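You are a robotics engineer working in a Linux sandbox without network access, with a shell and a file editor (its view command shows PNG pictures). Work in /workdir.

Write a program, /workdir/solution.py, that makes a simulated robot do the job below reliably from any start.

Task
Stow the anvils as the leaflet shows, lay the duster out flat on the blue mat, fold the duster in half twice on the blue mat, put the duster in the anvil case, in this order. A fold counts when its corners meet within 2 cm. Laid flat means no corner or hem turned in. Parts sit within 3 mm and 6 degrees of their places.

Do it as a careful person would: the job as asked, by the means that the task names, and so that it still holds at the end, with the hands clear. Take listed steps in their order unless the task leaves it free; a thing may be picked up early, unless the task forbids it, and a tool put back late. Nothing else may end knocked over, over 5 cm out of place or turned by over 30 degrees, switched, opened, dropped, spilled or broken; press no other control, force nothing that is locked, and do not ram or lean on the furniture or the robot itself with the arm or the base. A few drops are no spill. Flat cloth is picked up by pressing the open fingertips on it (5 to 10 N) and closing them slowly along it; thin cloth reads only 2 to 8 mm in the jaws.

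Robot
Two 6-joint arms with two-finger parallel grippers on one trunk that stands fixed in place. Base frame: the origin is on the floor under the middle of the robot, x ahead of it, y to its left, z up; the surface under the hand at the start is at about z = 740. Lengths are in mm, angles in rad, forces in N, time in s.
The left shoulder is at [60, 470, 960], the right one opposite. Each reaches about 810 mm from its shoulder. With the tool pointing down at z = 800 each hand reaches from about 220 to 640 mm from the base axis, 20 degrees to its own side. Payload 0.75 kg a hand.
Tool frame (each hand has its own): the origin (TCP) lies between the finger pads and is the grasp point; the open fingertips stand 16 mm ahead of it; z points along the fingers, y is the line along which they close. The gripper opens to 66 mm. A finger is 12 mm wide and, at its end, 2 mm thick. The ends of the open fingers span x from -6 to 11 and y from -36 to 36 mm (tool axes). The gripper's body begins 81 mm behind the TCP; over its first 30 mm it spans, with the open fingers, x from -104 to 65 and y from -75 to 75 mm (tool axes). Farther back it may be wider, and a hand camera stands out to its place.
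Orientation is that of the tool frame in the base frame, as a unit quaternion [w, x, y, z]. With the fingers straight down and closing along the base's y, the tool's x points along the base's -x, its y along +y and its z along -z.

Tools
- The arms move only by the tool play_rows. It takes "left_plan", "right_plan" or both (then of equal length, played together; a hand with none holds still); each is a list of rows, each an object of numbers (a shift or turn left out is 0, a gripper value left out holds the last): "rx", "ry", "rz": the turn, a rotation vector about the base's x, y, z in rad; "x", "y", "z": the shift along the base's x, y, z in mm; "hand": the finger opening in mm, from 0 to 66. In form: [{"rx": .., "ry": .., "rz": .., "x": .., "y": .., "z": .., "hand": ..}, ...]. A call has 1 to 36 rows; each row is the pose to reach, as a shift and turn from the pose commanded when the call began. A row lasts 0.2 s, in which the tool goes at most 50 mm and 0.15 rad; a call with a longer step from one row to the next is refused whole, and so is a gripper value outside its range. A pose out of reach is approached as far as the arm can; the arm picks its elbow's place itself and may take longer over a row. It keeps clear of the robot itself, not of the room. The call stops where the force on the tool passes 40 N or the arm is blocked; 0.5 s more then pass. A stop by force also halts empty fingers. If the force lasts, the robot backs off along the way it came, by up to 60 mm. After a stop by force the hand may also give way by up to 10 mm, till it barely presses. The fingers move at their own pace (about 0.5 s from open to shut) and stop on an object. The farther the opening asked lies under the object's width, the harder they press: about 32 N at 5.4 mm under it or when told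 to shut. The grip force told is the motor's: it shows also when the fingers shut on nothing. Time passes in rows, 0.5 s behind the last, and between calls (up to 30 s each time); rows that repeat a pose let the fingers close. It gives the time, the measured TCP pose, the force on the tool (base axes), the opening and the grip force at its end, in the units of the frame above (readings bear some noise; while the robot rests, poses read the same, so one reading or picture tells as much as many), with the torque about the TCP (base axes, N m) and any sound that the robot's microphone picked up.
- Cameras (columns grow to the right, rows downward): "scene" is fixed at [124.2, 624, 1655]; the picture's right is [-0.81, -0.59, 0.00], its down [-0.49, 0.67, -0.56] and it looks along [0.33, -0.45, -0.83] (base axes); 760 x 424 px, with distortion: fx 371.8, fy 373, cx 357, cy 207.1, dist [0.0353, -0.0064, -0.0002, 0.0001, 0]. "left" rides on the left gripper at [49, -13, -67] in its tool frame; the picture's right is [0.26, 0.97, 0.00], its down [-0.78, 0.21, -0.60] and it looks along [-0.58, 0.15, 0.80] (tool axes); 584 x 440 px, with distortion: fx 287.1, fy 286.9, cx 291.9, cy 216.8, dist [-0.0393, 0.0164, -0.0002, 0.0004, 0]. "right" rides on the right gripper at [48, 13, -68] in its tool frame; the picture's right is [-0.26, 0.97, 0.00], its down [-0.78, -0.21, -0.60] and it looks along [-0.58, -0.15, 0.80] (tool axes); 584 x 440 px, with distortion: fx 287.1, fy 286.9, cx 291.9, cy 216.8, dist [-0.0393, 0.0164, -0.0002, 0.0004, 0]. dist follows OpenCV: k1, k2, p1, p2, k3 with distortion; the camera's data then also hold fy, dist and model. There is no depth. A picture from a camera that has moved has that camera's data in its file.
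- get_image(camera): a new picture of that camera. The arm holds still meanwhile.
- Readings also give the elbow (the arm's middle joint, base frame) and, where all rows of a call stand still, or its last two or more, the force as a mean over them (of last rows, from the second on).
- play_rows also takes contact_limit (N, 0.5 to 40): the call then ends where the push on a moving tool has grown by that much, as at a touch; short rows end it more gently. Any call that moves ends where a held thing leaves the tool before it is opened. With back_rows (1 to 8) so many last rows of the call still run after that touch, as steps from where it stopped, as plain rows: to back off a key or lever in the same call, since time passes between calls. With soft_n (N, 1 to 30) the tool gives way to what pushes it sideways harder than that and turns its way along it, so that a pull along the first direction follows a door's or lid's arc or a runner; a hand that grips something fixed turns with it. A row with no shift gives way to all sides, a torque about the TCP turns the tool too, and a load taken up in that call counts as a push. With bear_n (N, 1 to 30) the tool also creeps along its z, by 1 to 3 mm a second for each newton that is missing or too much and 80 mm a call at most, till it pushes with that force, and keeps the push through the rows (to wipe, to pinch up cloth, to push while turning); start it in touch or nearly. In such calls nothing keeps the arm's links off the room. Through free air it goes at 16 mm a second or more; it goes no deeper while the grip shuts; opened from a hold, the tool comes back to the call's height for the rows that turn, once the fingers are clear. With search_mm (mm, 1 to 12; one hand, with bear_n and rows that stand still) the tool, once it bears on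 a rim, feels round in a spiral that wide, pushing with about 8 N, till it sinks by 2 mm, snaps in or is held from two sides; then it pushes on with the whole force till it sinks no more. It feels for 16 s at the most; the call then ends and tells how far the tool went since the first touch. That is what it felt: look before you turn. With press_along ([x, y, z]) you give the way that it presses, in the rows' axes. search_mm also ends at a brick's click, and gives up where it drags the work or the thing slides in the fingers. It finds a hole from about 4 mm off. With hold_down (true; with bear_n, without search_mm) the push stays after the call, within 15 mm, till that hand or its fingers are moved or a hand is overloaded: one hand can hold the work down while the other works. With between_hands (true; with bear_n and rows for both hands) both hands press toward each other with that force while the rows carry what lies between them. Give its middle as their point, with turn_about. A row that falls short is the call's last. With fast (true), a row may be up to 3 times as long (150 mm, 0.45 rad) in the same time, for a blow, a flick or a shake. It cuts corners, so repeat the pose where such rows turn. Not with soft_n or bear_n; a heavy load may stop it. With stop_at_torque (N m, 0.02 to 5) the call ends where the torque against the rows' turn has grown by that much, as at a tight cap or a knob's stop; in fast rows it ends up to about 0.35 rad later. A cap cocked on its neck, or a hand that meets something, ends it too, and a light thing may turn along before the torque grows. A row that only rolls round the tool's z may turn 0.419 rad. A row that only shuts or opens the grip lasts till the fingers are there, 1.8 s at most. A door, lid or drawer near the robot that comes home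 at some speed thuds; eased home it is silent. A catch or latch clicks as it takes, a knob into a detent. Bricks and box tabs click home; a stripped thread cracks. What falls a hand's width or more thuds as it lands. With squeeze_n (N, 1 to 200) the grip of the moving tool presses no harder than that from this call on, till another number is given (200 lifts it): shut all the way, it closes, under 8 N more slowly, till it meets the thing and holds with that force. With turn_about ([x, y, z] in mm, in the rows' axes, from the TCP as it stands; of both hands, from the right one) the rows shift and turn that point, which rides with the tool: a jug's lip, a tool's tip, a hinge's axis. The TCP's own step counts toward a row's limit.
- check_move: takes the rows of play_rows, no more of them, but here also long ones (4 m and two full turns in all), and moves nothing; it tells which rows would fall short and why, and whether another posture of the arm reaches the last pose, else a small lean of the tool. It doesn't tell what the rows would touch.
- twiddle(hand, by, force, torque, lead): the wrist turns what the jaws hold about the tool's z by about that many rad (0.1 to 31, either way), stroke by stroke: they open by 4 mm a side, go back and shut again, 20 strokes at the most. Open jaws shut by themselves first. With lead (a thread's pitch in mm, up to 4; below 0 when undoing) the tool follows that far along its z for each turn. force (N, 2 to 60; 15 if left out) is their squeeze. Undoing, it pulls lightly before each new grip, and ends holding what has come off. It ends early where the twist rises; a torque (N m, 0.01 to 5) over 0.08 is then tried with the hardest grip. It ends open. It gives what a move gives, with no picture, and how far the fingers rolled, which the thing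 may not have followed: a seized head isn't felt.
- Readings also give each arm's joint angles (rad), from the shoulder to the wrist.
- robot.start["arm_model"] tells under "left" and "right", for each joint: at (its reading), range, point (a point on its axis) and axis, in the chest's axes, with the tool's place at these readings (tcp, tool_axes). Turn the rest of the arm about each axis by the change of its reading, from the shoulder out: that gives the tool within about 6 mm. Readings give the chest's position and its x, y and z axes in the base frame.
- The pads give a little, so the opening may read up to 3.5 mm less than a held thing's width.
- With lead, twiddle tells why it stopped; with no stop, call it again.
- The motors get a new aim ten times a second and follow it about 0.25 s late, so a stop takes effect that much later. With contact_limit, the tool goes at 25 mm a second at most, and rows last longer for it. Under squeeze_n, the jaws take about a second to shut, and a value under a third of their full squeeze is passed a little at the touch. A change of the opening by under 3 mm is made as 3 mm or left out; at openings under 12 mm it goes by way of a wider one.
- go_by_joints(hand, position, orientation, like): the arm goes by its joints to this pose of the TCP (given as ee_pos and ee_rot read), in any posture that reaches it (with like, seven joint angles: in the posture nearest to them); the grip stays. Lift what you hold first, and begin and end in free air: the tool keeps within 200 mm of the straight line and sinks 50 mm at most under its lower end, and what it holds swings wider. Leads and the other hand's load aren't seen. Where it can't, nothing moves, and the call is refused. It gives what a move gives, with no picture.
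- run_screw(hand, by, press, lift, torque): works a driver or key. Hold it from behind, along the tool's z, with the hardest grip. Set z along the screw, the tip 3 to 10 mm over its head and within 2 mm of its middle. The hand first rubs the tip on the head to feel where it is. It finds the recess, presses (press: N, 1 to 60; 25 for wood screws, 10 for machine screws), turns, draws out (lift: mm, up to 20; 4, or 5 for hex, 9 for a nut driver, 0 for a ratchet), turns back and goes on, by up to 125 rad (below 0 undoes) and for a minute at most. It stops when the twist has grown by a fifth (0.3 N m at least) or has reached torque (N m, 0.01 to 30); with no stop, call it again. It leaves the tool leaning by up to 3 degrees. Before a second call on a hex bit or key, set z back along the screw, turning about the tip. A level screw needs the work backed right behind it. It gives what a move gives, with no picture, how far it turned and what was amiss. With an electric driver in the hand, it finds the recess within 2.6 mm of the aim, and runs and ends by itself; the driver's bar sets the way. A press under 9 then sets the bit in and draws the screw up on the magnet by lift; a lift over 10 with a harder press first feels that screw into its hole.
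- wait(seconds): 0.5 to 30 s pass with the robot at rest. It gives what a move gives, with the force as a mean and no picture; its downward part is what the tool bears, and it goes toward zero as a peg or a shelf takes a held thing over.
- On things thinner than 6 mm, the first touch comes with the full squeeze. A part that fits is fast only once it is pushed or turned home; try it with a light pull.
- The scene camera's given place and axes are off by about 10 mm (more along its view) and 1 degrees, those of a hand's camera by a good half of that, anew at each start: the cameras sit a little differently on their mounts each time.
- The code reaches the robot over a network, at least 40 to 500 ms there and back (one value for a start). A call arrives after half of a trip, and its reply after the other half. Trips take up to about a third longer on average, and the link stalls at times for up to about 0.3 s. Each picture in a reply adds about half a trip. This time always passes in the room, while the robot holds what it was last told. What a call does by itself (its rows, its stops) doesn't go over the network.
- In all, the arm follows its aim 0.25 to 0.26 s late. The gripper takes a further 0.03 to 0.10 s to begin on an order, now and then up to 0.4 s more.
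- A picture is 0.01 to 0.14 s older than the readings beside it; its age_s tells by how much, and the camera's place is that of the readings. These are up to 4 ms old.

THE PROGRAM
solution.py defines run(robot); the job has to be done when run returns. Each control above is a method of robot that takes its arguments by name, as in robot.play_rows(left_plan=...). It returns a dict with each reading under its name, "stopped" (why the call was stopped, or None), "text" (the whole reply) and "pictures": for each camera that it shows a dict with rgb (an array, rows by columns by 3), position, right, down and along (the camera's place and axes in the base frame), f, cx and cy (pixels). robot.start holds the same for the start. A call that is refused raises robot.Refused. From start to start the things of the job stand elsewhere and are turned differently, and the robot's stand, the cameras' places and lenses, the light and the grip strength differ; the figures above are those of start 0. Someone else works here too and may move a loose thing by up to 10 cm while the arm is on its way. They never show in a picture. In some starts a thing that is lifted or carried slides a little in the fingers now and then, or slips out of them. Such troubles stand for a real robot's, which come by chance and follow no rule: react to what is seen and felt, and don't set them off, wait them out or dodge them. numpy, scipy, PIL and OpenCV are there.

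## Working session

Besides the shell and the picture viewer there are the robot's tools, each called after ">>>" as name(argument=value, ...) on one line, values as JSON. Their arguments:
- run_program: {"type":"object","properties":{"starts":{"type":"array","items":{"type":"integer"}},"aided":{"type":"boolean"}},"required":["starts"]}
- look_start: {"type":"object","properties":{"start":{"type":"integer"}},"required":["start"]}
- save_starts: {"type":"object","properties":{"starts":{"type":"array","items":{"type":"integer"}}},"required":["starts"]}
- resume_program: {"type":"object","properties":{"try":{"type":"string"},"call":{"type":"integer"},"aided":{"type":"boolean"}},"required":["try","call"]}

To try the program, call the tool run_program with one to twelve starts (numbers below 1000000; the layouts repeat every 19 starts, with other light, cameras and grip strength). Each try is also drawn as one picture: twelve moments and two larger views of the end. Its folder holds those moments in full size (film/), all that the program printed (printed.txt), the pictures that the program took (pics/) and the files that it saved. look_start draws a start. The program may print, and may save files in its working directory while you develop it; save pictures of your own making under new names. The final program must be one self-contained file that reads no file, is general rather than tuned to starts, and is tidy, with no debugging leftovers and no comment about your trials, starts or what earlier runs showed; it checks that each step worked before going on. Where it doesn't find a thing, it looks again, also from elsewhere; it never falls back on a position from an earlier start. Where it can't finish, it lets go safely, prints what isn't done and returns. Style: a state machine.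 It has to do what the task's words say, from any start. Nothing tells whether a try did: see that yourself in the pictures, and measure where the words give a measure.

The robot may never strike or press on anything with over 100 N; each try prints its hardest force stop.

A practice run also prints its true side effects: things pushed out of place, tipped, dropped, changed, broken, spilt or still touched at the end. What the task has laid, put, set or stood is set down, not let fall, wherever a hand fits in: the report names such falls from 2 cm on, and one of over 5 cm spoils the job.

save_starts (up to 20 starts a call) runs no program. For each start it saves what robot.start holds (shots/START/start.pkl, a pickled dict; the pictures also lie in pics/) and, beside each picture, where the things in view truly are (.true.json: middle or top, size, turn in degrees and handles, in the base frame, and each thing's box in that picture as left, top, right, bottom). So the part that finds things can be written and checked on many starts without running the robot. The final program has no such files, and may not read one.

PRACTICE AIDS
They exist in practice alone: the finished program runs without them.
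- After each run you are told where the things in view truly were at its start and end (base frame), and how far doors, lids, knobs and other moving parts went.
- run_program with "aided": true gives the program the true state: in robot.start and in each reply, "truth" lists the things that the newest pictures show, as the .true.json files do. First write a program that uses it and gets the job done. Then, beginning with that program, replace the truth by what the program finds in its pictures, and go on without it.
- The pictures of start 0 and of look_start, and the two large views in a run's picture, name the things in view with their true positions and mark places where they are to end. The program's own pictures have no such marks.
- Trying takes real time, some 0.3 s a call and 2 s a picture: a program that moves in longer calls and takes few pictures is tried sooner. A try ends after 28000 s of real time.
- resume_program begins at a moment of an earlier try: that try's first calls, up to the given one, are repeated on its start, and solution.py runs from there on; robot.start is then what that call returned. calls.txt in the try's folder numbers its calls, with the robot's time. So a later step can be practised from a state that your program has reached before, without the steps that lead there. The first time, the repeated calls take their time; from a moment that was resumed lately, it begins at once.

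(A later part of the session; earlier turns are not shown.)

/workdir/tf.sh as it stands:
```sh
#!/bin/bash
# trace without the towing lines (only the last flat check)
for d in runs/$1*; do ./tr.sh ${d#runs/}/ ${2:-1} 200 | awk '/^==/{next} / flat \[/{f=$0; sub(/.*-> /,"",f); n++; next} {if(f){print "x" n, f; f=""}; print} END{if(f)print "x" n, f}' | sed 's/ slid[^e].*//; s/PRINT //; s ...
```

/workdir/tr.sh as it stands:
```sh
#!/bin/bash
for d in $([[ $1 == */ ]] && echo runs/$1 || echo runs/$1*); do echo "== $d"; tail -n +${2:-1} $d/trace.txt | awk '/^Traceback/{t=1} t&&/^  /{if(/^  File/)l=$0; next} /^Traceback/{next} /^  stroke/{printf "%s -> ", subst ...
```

>>> run_program(starts=[81,84,88,90,89,85,92,83,79,86,76,91], aided=true)

```text
start 81: the program ran to its end; ended at 266 s after 136 calls; force stops 0; side effects: none; picture: runs/068_start81/film.png
truly, at the start (base frame, mm): flat anvil middle [332.0, 170.0, 760.0], turned -62.0 degrees; vee anvil middle [402.0, 379.0, 763.0], turned 86.0 degrees; ball anvil middle [464.0, 398.0, 765.0], turned 91.0 degrees; spot anvil middle [292.0, 108.0, 767.0], turned -96.0 degrees; duster middle [427.0, -396.0, 741.0], its own corners [[284.0, -545.0, 741.0], [565.0, -540.0, 742.0], [565.0, -256.0, 743.0], [284.0, -261.0, 743.0]], 100% lying open; blue mat top [485.0, -125.0, 742.0], turned -90.0 degrees; anvil case top [488.0, 195.0, 748.0], turned -90.0 degrees; anvil case middle [525.0, 195.0, 760.0], turned -90.0 degrees
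truly, at the end (base frame, mm): flat anvil middle [332.0, 170.0, 760.0], turned -62.0 degrees; vee anvil middle [402.0, 379.0, 763.0], turned 86.0 degrees; ball anvil middle [464.0, 398.0, 765.0], turned 91.0 degrees; spot anvil middle [292.0, 108.0, 767.0], turned -96.0 degrees; duster middle [502.0, 223.0, 756.0], its own corners [[580.0, 290.0, 756.0], [548.0, 264.0, 749.0], [560.0, 288.0, 749.0], [546.0, 290.0, 749.0]], 25% lying open; blue mat top [485.0, -125.0, 742.0], turned -90.0 degrees; anvil case top [488.0, 195.0, 748.0], turned -90.0 degrees; anvil case middle [525.0, 195.0, 760.0], turned -90.0 degrees

start 84: the program ran to its end; ended at 380 s after 200 calls; force stops 0; side effects: none; picture: runs/068_start84/film.png
truly, at the start (base frame, mm): flat anvil middle [300.0, 152.0, 760.0], turned -82.0 degrees; vee anvil middle [372.0, 379.0, 763.0], turned -30.0 degrees; ball anvil middle [335.0, 251.0, 765.0], turned 136.0 degrees; spot anvil middle [295.0, 94.0, 767.0], turned 74.0 degrees; duster middle [537.0, -457.0, 738.0], its own corners [[441.0, -576.0, 667.0], [709.0, -558.0, 742.0], [630.0, -286.0, 743.0], [361.0, -370.0, 741.0]], 96% lying open; blue mat top [485.0, -125.0, 742.0], turned -90.0 degrees; anvil case top [488.0, 195.0, 748.0], turned -90.0 degrees; anvil case middle [525.0, 195.0, 760.0], turned -90.0 degrees
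truly, at the end (base frame, mm): flat anvil middle [300.0, 152.0, 760.0], turned -82.0 degrees; vee anvil middle [372.0, 379.0, 763.0], turned -30.0 degrees; ball anvil middle [335.0, 251.0, 765.0], turned 136.0 degrees; spot anvil middle [295.0, 94.0, 767.0], turned 74.0 degrees; duster middle [484.0, 179.0, 757.0], its own corners [[559.0, 254.0, 756.0], [508.0, 234.0, 749.0], [523.0, 247.0, 752.0], [558.0, 244.0, 749.0]], 23% lying open; blue mat top [485.0, -125.0, 742.0], turned -90.0 degrees; anvil case top [488.0, 195.0, 748.0], turned -90.0 degrees; anvil case middle [525.0, 195.0, 760.0], turned -90.0 degrees

start 88: the program ran to its end; ended at 249 s after 132 calls; force stops 0; side effects: none; picture: runs/068_start88/film.png
truly, at the start (base frame, mm): flat anvil middle [311.0, 203.0, 760.0], turned -113.0 degrees; vee anvil middle [361.0, 377.0, 763.0], turned -47.0 degrees; ball anvil middle [484.0, 415.0, 765.0], turned 87.0 degrees; spot anvil middle [315.0, 99.0, 767.0], turned -71.0 degrees; duster middle [481.0, -409.0, 741.0], its own corners [[334.0, -554.0, 741.0], [616.0, -556.0, 742.0], [623.0, -273.0, 743.0], [341.0, -270.0, 743.0]], 100% lying open; blue mat top [485.0, -125.0, 742.0], turned -90.0 degrees; anvil case top [488.0, 195.0, 748.0], turned -90.0 degrees; anvil case middle [525.0, 195.0, 760.0], turned -90.0 degrees
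truly, at the end (base frame, mm): flat anvil middle [311.0, 203.0, 760.0], turned -113.0 degrees; vee anvil middle [361.0, 377.0, 763.0], turned -47.0 degrees; ball anvil middle [484.0, 415.0, 765.0], turned 87.0 degrees; spot anvil middle [315.0, 99.0, 767.0], turned -71.0 degrees; duster middle [507.0, 215.0, 757.0], its own corners [[580.0, 280.0, 759.0], [527.0, 247.0, 749.0], [559.0, 290.0, 749.0], [579.0, 284.0, 756.0]], 24% lying open; blue mat top [485.0, -125.0, 742.0], turned -90.0 degrees; anvil case top [488.0, 195.0, 748.0], turned -90.0 degrees; anvil case middle [525.0, 195.0, 760.0], turned -90.0 degrees

start 90: the program ran to its end; ended at 293 s after 138 calls; force stops 1, the hardest at 40 N; side effects: none; picture: runs/068_start90/film.png
truly, at the start (base frame, mm): flat anvil middle [290.0, 165.0, 760.0], turned -98.0 degrees; vee anvil middle [392.0, 418.0, 763.0], turned 86.0 degrees; ball anvil middle [300.0, 245.0, 765.0], turned -101.0 degrees; spot anvil middle [346.0, 164.0, 767.0], turned -105.0 degrees; duster middle [553.0, -424.0, 740.0], its own corners [[365.0, -511.0, 741.0], [629.0, -587.0, 703.0], [732.0, -344.0, 741.0], [468.0, -247.0, 743.0]], 100% lying open; blue mat top [485.0, -125.0, 742.0], turned -90.0 degrees; anvil case top [488.0, 195.0, 748.0], turned -90.0 degrees; anvil case middle [525.0, 195.0, 760.0], turned -90.0 degrees
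truly, at the end (base frame, mm): flat anvil middle [290.0, 165.0, 760.0], turned -98.0 degrees; vee anvil middle [392.0, 418.0, 763.0], turned 86.0 degrees; ball anvil middle [300.0, 245.0, 765.0], turned -101.0 degrees; spot anvil middle [346.0, 164.0, 767.0], turned -105.0 degrees; duster middle [528.0, -63.0, 748.0], its own corners [[596.0, -1.0, 759.0], [583.0, 4.0, 743.0], [586.0, 8.0, 745.0], [601.0, -2.0, 746.0]], 27% lying open; blue mat top [485.0, -125.0, 742.0], turned -90.0 degrees; anvil case top [488.0, 195.0, 748.0], turned -90.0 degrees; anvil case middle [525.0, 195.0, 760.0], turned -90.0 degrees

start 89: the program ran to its end; ended at 290 s after 151 calls; force stops 0; side effects: none; picture: runs/068_start89/film.png
truly, at the start (base frame, mm): flat anvil middle [312.0, 223.0, 760.0], turned -93.0 degrees; vee anvil middle [310.0, 330.0, 763.0], turned 54.0 degrees; ball anvil middle [324.0, 406.0, 765.0], turned -50.0 degrees; spot anvil middle [292.0, 152.0, 767.0], turned -79.0 degrees; duster middle [540.0, -427.0, 734.0], its own corners [[354.0, -520.0, 733.0], [618.0, -519.0, 637.0], [718.0, -351.0, 741.0], [452.0, -257.0, 745.0]], 88% lying open; blue mat top [485.0, -75.0, 742.0], turned -90.0 degrees; anvil case top [488.0, 245.0, 748.0], turned -90.0 degrees; anvil case middle [525.0, 245.0, 760.0], turned -90.0 degrees
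truly, at the end (base frame, mm): duster middle [499.0, 206.0, 759.0], its own corners [[559.0, 325.0, 756.0], [574.0, 145.0, 777.0], [583.0, 136.0, 778.0], [558.0, 313.0, 749.0]], 33% lying open; blue mat top [485.0, -75.0, 742.0], turned -90.0 degrees; anvil case top [488.0, 245.0, 748.0], turned -90.0 degrees; anvil case middle [525.0, 245.0, 760.0], turned -90.0 degrees

start 85: the program ran to its end; ended at 310 s after 171 calls; force stops 0; side effects: none; picture: runs/068_start85/film.png
truly, at the start (base frame, mm): flat anvil middle [342.0, 278.0, 760.0], turned -99.0 degrees; vee anvil middle [309.0, 383.0, 763.0], turned 5.0 degrees; ball anvil middle [470.0, 454.0, 765.0], turned 21.0 degrees; spot anvil middle [347.0, 214.0, 767.0], turned -99.0 degrees; duster middle [445.0, -344.0, 740.0], its own corners [[287.0, -476.0, 734.0], [566.0, -481.0, 705.0], [598.0, -221.0, 744.0], [317.0, -195.0, 743.0]], 100% lying open; blue mat top [485.0, -25.0, 742.0], turned -90.0 degrees; anvil case top [488.0, 295.0, 748.0], turned -90.0 degrees; anvil case middle [525.0, 295.0, 760.0], turned -90.0 degrees; brass test panel middle [697.0, 630.0, 810.0], turned -90.0 degrees; red terminal nut middle [620.0, 645.0, 751.0], turned 90.0 degrees
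truly, at the end (base frame, mm): flat anvil middle [342.0, 278.0, 760.0], turned -99.0 degrees; vee anvil middle [309.0, 383.0, 763.0], turned 5.0 degrees; ball anvil middle [470.0, 454.0, 765.0], turned 21.0 degrees; spot anvil middle [347.0, 214.0, 767.0], turned -99.0 degrees; duster middle [503.0, 322.0, 753.0], its own corners [[576.0, 390.0, 767.0], [552.0, 388.0, 749.0], [558.0, 390.0, 750.0], [578.0, 387.0, 757.0]], 27% lying open; blue mat top [485.0, -25.0, 742.0], turned -90.0 degrees; anvil case top [488.0, 295.0, 748.0], turned -90.0 degrees; anvil case middle [525.0, 295.0, 760.0], turned -90.0 degrees

start 92: the program ran to its end; ended at 289 s after 152 calls; force stops 0; side effects: none; picture: runs/068_start92/film.png
truly, at the start (base frame, mm): flat anvil middle [348.0, 309.0, 760.0], turned -92.0 degrees; vee anvil middle [470.0, 465.0, 763.0], turned -107.0 degrees; ball anvil middle [310.0, 400.0, 765.0], turned -49.0 degrees; spot anvil middle [354.0, 219.0, 767.0], turned -111.0 degrees; duster middle [484.0, -308.0, 741.0], its own corners [[316.0, -428.0, 741.0], [594.0, -475.0, 741.0], [645.0, -196.0, 743.0], [368.0, -149.0, 743.0]], 100% lying open; blue mat top [485.0, -25.0, 742.0], turned -90.0 degrees; anvil case top [488.0, 295.0, 748.0], turned -90.0 degrees; anvil case middle [525.0, 295.0, 760.0], turned -90.0 degrees
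truly, at the end (base frame, mm): flat anvil middle [348.0, 309.0, 760.0], turned -92.0 degrees; vee anvil middle [470.0, 465.0, 763.0], turned -107.0 degrees; ball anvil middle [310.0, 400.0, 765.0], turned -49.0 degrees; spot anvil middle [354.0, 219.0, 767.0], turned -111.0 degrees; duster middle [509.0, 324.0, 756.0], its own corners [[580.0, 390.0, 755.0], [547.0, 387.0, 749.0], [574.0, 389.0, 749.0], [580.0, 378.0, 749.0]], 24% lying open; anvil case top [488.0, 295.0, 748.0], turned -90.0 degrees; anvil case middle [525.0, 295.0, 760.0], turned -90.0 degrees

start 83: the program ran to its end; ended at 342 s after 168 calls; force stops 0; side effects: none; picture: runs/068_start83/film.png
truly, at the start (base frame, mm): flat anvil middle [291.0, 264.0, 760.0], turned -109.0 degrees; vee anvil middle [445.0, 455.0, 763.0], turned -130.0 degrees; ball anvil middle [340.0, 328.0, 765.0], turned 49.0 degrees; spot anvil middle [307.0, 194.0, 767.0], turned -101.0 degrees; duster middle [468.0, -336.0, 740.0], its own corners [[348.0, -487.0, 708.0], [625.0, -459.0, 742.0], [584.0, -179.0, 743.0], [306.0, -224.0, 743.0]], 100% lying open; blue mat top [485.0, -25.0, 742.0], turned -90.0 degrees; anvil case top [488.0, 295.0, 748.0], turned -90.0 degrees; anvil case middle [525.0, 295.0, 760.0], turned -90.0 degrees; brass test panel middle [697.0, 630.0, 810.0], turned -90.0 degrees; red terminal nut middle [620.0, 645.0, 751.0], turned 90.0 degrees
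truly, at the end (base frame, mm): vee anvil middle [445.0, 455.0, 763.0], turned -130.0 degrees; ball anvil middle [340.0, 328.0, 765.0], turned 49.0 degrees; duster middle [512.0, 318.0, 757.0], its own corners [[570.0, 390.0, 768.0], [553.0, 390.0, 749.0], [560.0, 390.0, 750.0], [576.0, 390.0, 754.0]], 23% lying open; blue mat top [485.0, -25.0, 742.0], turned -90.0 degrees; anvil case top [488.0, 295.0, 748.0], turned -90.0 degrees; anvil case middle [525.0, 295.0, 760.0], turned -90.0 degrees

start 79: the program ran to its end; ended at 259 s after 132 calls; force stops 0; side effects: none; picture: runs/068_start79/film.png
truly, at the start (base frame, mm): flat anvil middle [303.0, 350.0, 760.0], turned -96.0 degrees; vee anvil middle [336.0, 555.0, 763.0], turned -157.0 degrees; ball anvil middle [509.0, 568.0, 765.0], turned 74.0 degrees; spot anvil middle [321.0, 433.0, 767.0], turned -15.0 degrees; duster middle [546.0, -207.0, 741.0], its own corners [[472.0, -395.0, 723.0], [729.0, -286.0, 742.0], [618.0, -25.0, 743.0], [361.0, -139.0, 741.0]], 100% lying open; blue mat top [485.0, 75.0, 742.0], turned -90.0 degrees; anvil case top [488.0, 395.0, 748.0], turned -90.0 degrees; anvil case middle [525.0, 395.0, 760.0], turned -90.0 degrees
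truly, at the end (base frame, mm): flat anvil middle [303.0, 350.0, 760.0], turned -96.0 degrees; vee anvil middle [336.0, 555.0, 763.0], turned -157.0 degrees; ball anvil middle [509.0, 568.0, 765.0], turned 74.0 degrees; spot anvil middle [321.0, 433.0, 767.0], turned -15.0 degrees; duster middle [508.0, 384.0, 759.0], its own corners [[559.0, 485.0, 756.0], [580.0, 296.0, 779.0], [562.0, 478.0, 749.0], [560.0, 479.0, 753.0]], 26% lying open; blue mat top [485.0, 75.0, 742.0], turned -90.0 degrees; anvil case top [488.0, 395.0, 748.0], turned -90.0 degrees; anvil case middle [525.0, 395.0, 760.0], turned -90.0 degrees

start 86: the program ran to its end; ended at 317 s after 160 calls; force stops 0; side effects: none; picture: runs/068_start86/film.png
truly, at the start (base frame, mm): flat anvil middle [314.0, 291.0, 760.0], turned 90.0 degrees; vee anvil middle [487.0, 513.0, 763.0], turned -97.0 degrees; ball anvil middle [331.0, 349.0, 765.0], turned -163.0 degrees; spot anvil middle [402.0, 444.0, 767.0], turned 95.0 degrees; duster middle [520.0, -275.0, 741.0], its own corners [[395.0, -440.0, 741.0], [674.0, -402.0, 742.0], [641.0, -121.0, 743.0], [362.0, -158.0, 743.0]], 100% lying open; blue mat top [485.0, -25.0, 742.0], turned -90.0 degrees; anvil case top [488.0, 295.0, 748.0], turned -90.0 degrees; anvil case middle [525.0, 295.0, 760.0], turned -90.0 degrees
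truly, at the end (base frame, mm): flat anvil middle [314.0, 291.0, 760.0], turned 90.0 degrees; vee anvil middle [487.0, 513.0, 763.0], turned -97.0 degrees; ball anvil middle [331.0, 349.0, 765.0], turned -163.0 degrees; spot anvil middle [402.0, 444.0, 767.0], turned 95.0 degrees; duster middle [493.0, 271.0, 757.0], its own corners [[564.0, 351.0, 755.0], [580.0, 203.0, 768.0], [539.0, 354.0, 749.0], [558.0, 350.0, 749.0]], 24% lying open; blue mat top [485.0, -25.0, 742.0], turned -90.0 degrees; anvil case top [488.0, 295.0, 748.0], turned -90.0 degrees; anvil case middle [525.0, 295.0, 760.0], turned -90.0 degrees

start 76: the program ran to its end; ended at 266 s after 133 calls; force stops 1, the hardest at 40 N; side effects: none; picture: runs/068_start76/film.png
truly, at the start (base frame, mm): flat anvil middle [344.0, 333.0, 760.0], turned -102.0 degrees; vee anvil middle [315.0, 491.0, 763.0], turned 25.0 degrees; ball anvil middle [454.0, 552.0, 765.0], turned -93.0 degrees; spot anvil middle [284.0, 243.0, 767.0], turned -85.0 degrees; duster middle [484.0, -240.0, 741.0], its own corners [[300.0, -336.0, 741.0], [569.0, -420.0, 742.0], [658.0, -151.0, 743.0], [390.0, -67.0, 743.0]], 100% lying open; blue mat top [485.0, 25.0, 742.0], turned -90.0 degrees; anvil case top [488.0, 345.0, 748.0], turned -90.0 degrees; anvil case middle [525.0, 345.0, 760.0], turned -90.0 degrees
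truly, at the end (base frame, mm): flat anvil middle [344.0, 333.0, 760.0], turned -102.0 degrees; vee anvil middle [315.0, 491.0, 763.0], turned 25.0 degrees; ball anvil middle [454.0, 552.0, 765.0], turned -93.0 degrees; spot anvil middle [284.0, 243.0, 767.0], turned -85.0 degrees; duster middle [526.0, 61.0, 748.0], its own corners [[594.0, 129.0, 755.0], [585.0, 123.0, 743.0], [589.0, 126.0, 744.0], [593.0, 123.0, 754.0]], 26% lying open; blue mat top [485.0, 25.0, 742.0], turned -90.0 degrees; anvil case top [488.0, 345.0, 748.0], turned -90.0 degrees; anvil case middle [525.0, 345.0, 760.0], turned -90.0 degrees

start 91: the program ran to its end; ended at 354 s after 179 calls; force stops 1, the hardest at 40 N; side effects: none; picture: runs/068_start91/film.png
truly, at the start (base frame, mm): flat anvil middle [382.0, 478.0, 760.0], turned -124.0 degrees; vee anvil middle [306.0, 382.0, 763.0], turned -98.0 degrees; ball anvil middle [312.0, 297.0, 765.0], turned -10.0 degrees; spot anvil middle [345.0, 242.0, 767.0], turned -94.0 degrees; duster middle [437.0, -294.0, 741.0], its own corners [[254.0, -390.0, 741.0], [523.0, -475.0, 741.0], [613.0, -206.0, 743.0], [344.0, -121.0, 743.0]], 100% lying open; blue mat top [485.0, -25.0, 742.0], turned -90.0 degrees; anvil case top [488.0, 295.0, 748.0], turned -90.0 degrees; anvil case middle [525.0, 295.0, 760.0], turned -90.0 degrees
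truly, at the end (base frame, mm): flat anvil middle [382.0, 478.0, 760.0], turned -124.0 degrees; vee anvil middle [306.0, 382.0, 763.0], turned -98.0 degrees; ball anvil middle [312.0, 297.0, 765.0], turned -10.0 degrees; spot anvil middle [345.0, 242.0, 767.0], turned -94.0 degrees; duster middle [518.0, -9.0, 749.0], its own corners [[584.0, 62.0, 755.0], [582.0, 28.0, 743.0], [588.0, 58.0, 743.0], [580.0, 56.0, 745.0]], 26% lying open; blue mat top [485.0, -25.0, 742.0], turned -90.0 degrees; anvil case top [488.0, 295.0, 748.0], turned -90.0 degrees; anvil case middle [525.0, 295.0, 760.0], turned -90.0 degrees
```

```bash
cd /workdir; ./tf.sh 068 1 100 | sed 's/CDA-B //; s/ flat .*//'
```

```text
layout 0
x6 68
87 first 38.4 D-A [2 4] C-B [0 -6] 
 freed [-3 -7 1] [-16 -3 17] [-27 -8 18] MAX 33
116 second 18.9 [532 60] -0 [3 -6 2] [5 -4 8] [10 -4 12] t25 MAX 16 
 [127] Hitch in stow_duster: stopped in row 2 (left hand): the force on the tool passed its limit at
127 let_go check_stowed
129 stowed 18.0 [529 59] -1 [4 -3 1] [8 0 11] [9 -6 12] t25 MAX 16 
layout 3 old=1
x5 58
75 first 38.6 D-A [3 3] C-B [1 -5] 
 freed [-1 -4 1] [-13 -0 13] [-33 -5 17] MAX 37
104 second 18.4 [519 59] -2 [6 -3 1] [8 4 9] [5 -2 14] t26 MAX 15 
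 hangs 6.5/23 [3 10] [6 8] [11 12]
 freed [-27 -173 -26] [-26 -174 -23] [-25 -176 -9] MAX 178
 [131] Stopped: the duster has come unfolded Not done: putting the duster in the case.
131 let_go check_stowed
layout 5
x5 55
74 first 38.6 D-A [10 -3] C-B [10 -7] 
 freed [10 1 0] [-10 -2 4] [-5 4 17] MAX 23
106 second 18.9 [529 -68] -2 [11 1 0] [-1 -0 3] [26 8 8] t22 MAX 29 
 hangs 6.9/27 [13 -4] [3 -6] [31 -6]
 freed [13 -23 0] [2 -28 0] [32 -27 0] MAX 42
131 stowed 19.0 [509 221] -1 [12 -24 0] [-2 -26 0] [32 -26 7] t36 MAX 42 
layout 7
x8 95
114 first 38.7 D-A [5 4] C-B [3 -5] 
 freed [2 -5 2] [-11 2 18] [-23 1 17] MAX 30
141 second 18.4 [531 -8] -2 [4 -5 1] [16 1 9] [11 4 20] t28 MAX 23 
 hangs 8.1/22 [3 -2] [14 -8] [-3 -2]
 freed [5 -2 2] [20 -5 3] [18 -8 23] MAX 30
165 stowed 17.4 [525 313] 3 [7 0 1] [23 0 5] [17 0 19] t36 MAX 25 
layout 8
x7 71
r [-95 -123] 46@-135 -> 76 smooth_duster check_flat
x8 82
r [101 -111] 51@-45 -> 86 smooth_duster check_flat
x11 117
137 first 38.6 D-A [3 2] C-B [3 -7] 
 [159] CLOSE {'left case': 3}
 freed [-2 -3 1] [24 7 0] [8 3 18] MAX 28
169 second 19.3 [535 -70] 2 [-1 -3 1] [28 7 0] [20 4 14] t27 MAX 31 
 hangs 3.7/34 [3 -0] [39 -12] [39 -6]
 freed [15 -7 5] [49 -4 1] [52 -13 9] MAX 54
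195 stowed 17.4 [492 186] -1 [15 -13 3] [50 -10 0] [51 -20 7] t31 MAX 55 
layout 9
x4 41
r [-113 123] 33@137 -> 45 smooth_duster check_flat
x9 95
111 first 38.4 D-A [5 3] C-B [4 -3] 
 freed [3 -4 2] [-5 2 19] [-17 -5 19] MAX 26
139 second 19.3 [535 -7] -4 [9 -3 1] [25 8 12] [24 -1 14] t30 MAX 29 
 hangs 7.0/30 [9 -4] [23 -6] [22 13]
 freed [5 -3 1] [26 0 8] [26 -7 10] MAX 29
168 stowed 20.5 [514 316] 0 [6 -2 1] [26 1 8] [24 -2 18] t35 MAX 30 
layout 10 old=1
x5 61
l [-120 123] 33@133 -> 66 smooth_duster check_flat
x7 83
100 first 38.5 D-A [3 2] C-B [2 -5] 
 freed [-0 -5 2] [4 -0 7] [-14 6 18] MAX 24
130 second 18.6 [530 -6] -2 [1 -5 1] [14 2 3] [12 10 18] t23 MAX 25 
 hangs 3.5/8 [-6 11] [12 14] [20 19]
 freed [-44 -151 -28] [-25 -147 -29] [-18 -146 -25] MAX 159
155 stowed 18.0 [503 272] -9 [-42 -151 -19] [-23 -147 -19] [-17 -148 -13] t60 MAX 158 
layout 12 old=1
x3 32
l [121 122] 50@50 -> [42] CLOSE {'left case': 2}
 [43] CLOSE {'left case': 0}
x5 57
74 first 38.6 D-A [5 -2] C-B [2 -4] 
 freed [3 -4 1] [10 8 11] [-12 7 20] MAX 27
103 second 20.0 [540 -63] 0 [8 -3 1] [23 11 7] [17 11 16] t25 MAX 26 
 hangs 6.7/24 [14 -8] [34 -21] [34 3]
 freed [30 -38 0] [52 -34 6] [53 -31 8] MAX 62
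129 stowed 17.7 [516 225] -1 [32 -43 0] [52 -37 7] [53 -33 10] t31 MAX 64 
layout 13
x6 71
87 first 38.6 D-A [6 3] C-B [3 -1] 
 freed [1 -3 1] [6 6 4] [-12 3 18] MAX 23
116 second 19.3 [547 -28] -5 [18 -4 0] [45 -1 0] [36 -7 14] t39 MAX 45 
 hangs 7.3/16 [17 1] [40 -6] [9 6]
 freed [11 5 0] [-19 -155 -28] [-38 -159 0] MAX 171
 [150] Stopped: the duster has come unfolded Not done: putting the duster in the case.
150 let_go check_stowed
layout 14
x6 73
90 first 38.6 D-A [5 3] C-B [3 -4] 
 [111] CLOSE {'left case': 5}
 freed [0 -5 2] [6 4 3] [-31 2 18] MAX 40
121 second 19.6 [529 -64] -1 [3 -4 1] [17 6 3] [12 5 16] t27 MAX 21 
 [131] Hitch in stow_duster: stopped in row 2 (left hand): the force on the tool passed its limit at
131 let_go check_stowed
133 stowed 18.1 [528 -61] -2 [3 -4 2] [18 6 3] [13 5 16] t27 MAX 21 
layout 15
x2 23
r [-117 122] 40@118 -> 27 smooth_duster check_flat
x9 106
 EMPTY 117 left
128 first 37.5 D-A [10 1] C-B [6 -27] 
 freed [6 -30 0] [-4 -28 2] [-19 -30 14] MAX 38
157 second 18.3 [523 -8] 0 [6 -30 0] [-3 -28 2] [5 -29 12] t26 MAX 32 
 [171] Hitch in stow_duster: stopped in row 1 (left hand): the force on the tool passed its limit at
171 let_go check_stowed
173 stowed 17.5 [520 -7] 3 [6 -30 0] [-2 -28 2] [2 -34 12] t26 MAX 36 
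layout 16 old=1
x7 80
96 first 38.7 D-A [4 4] C-B [2 -3] 
 freed [2 -3 2] [0 1 7] [-21 -5 19] MAX 29
124 second 19.5 [539 -0] -4 [18 3 0] [32 4 0] [22 -3 16] t28 MAX 32 
 hangs 8.4/31 [23 5] [32 2] [34 2]
 freed [20 -1 0] [33 1 0] [31 -7 3] MAX 33
149 stowed 18.4 [518 322] -5 [27 -2 0] [33 9 0] [33 -3 6] t33 MAX 34 
```

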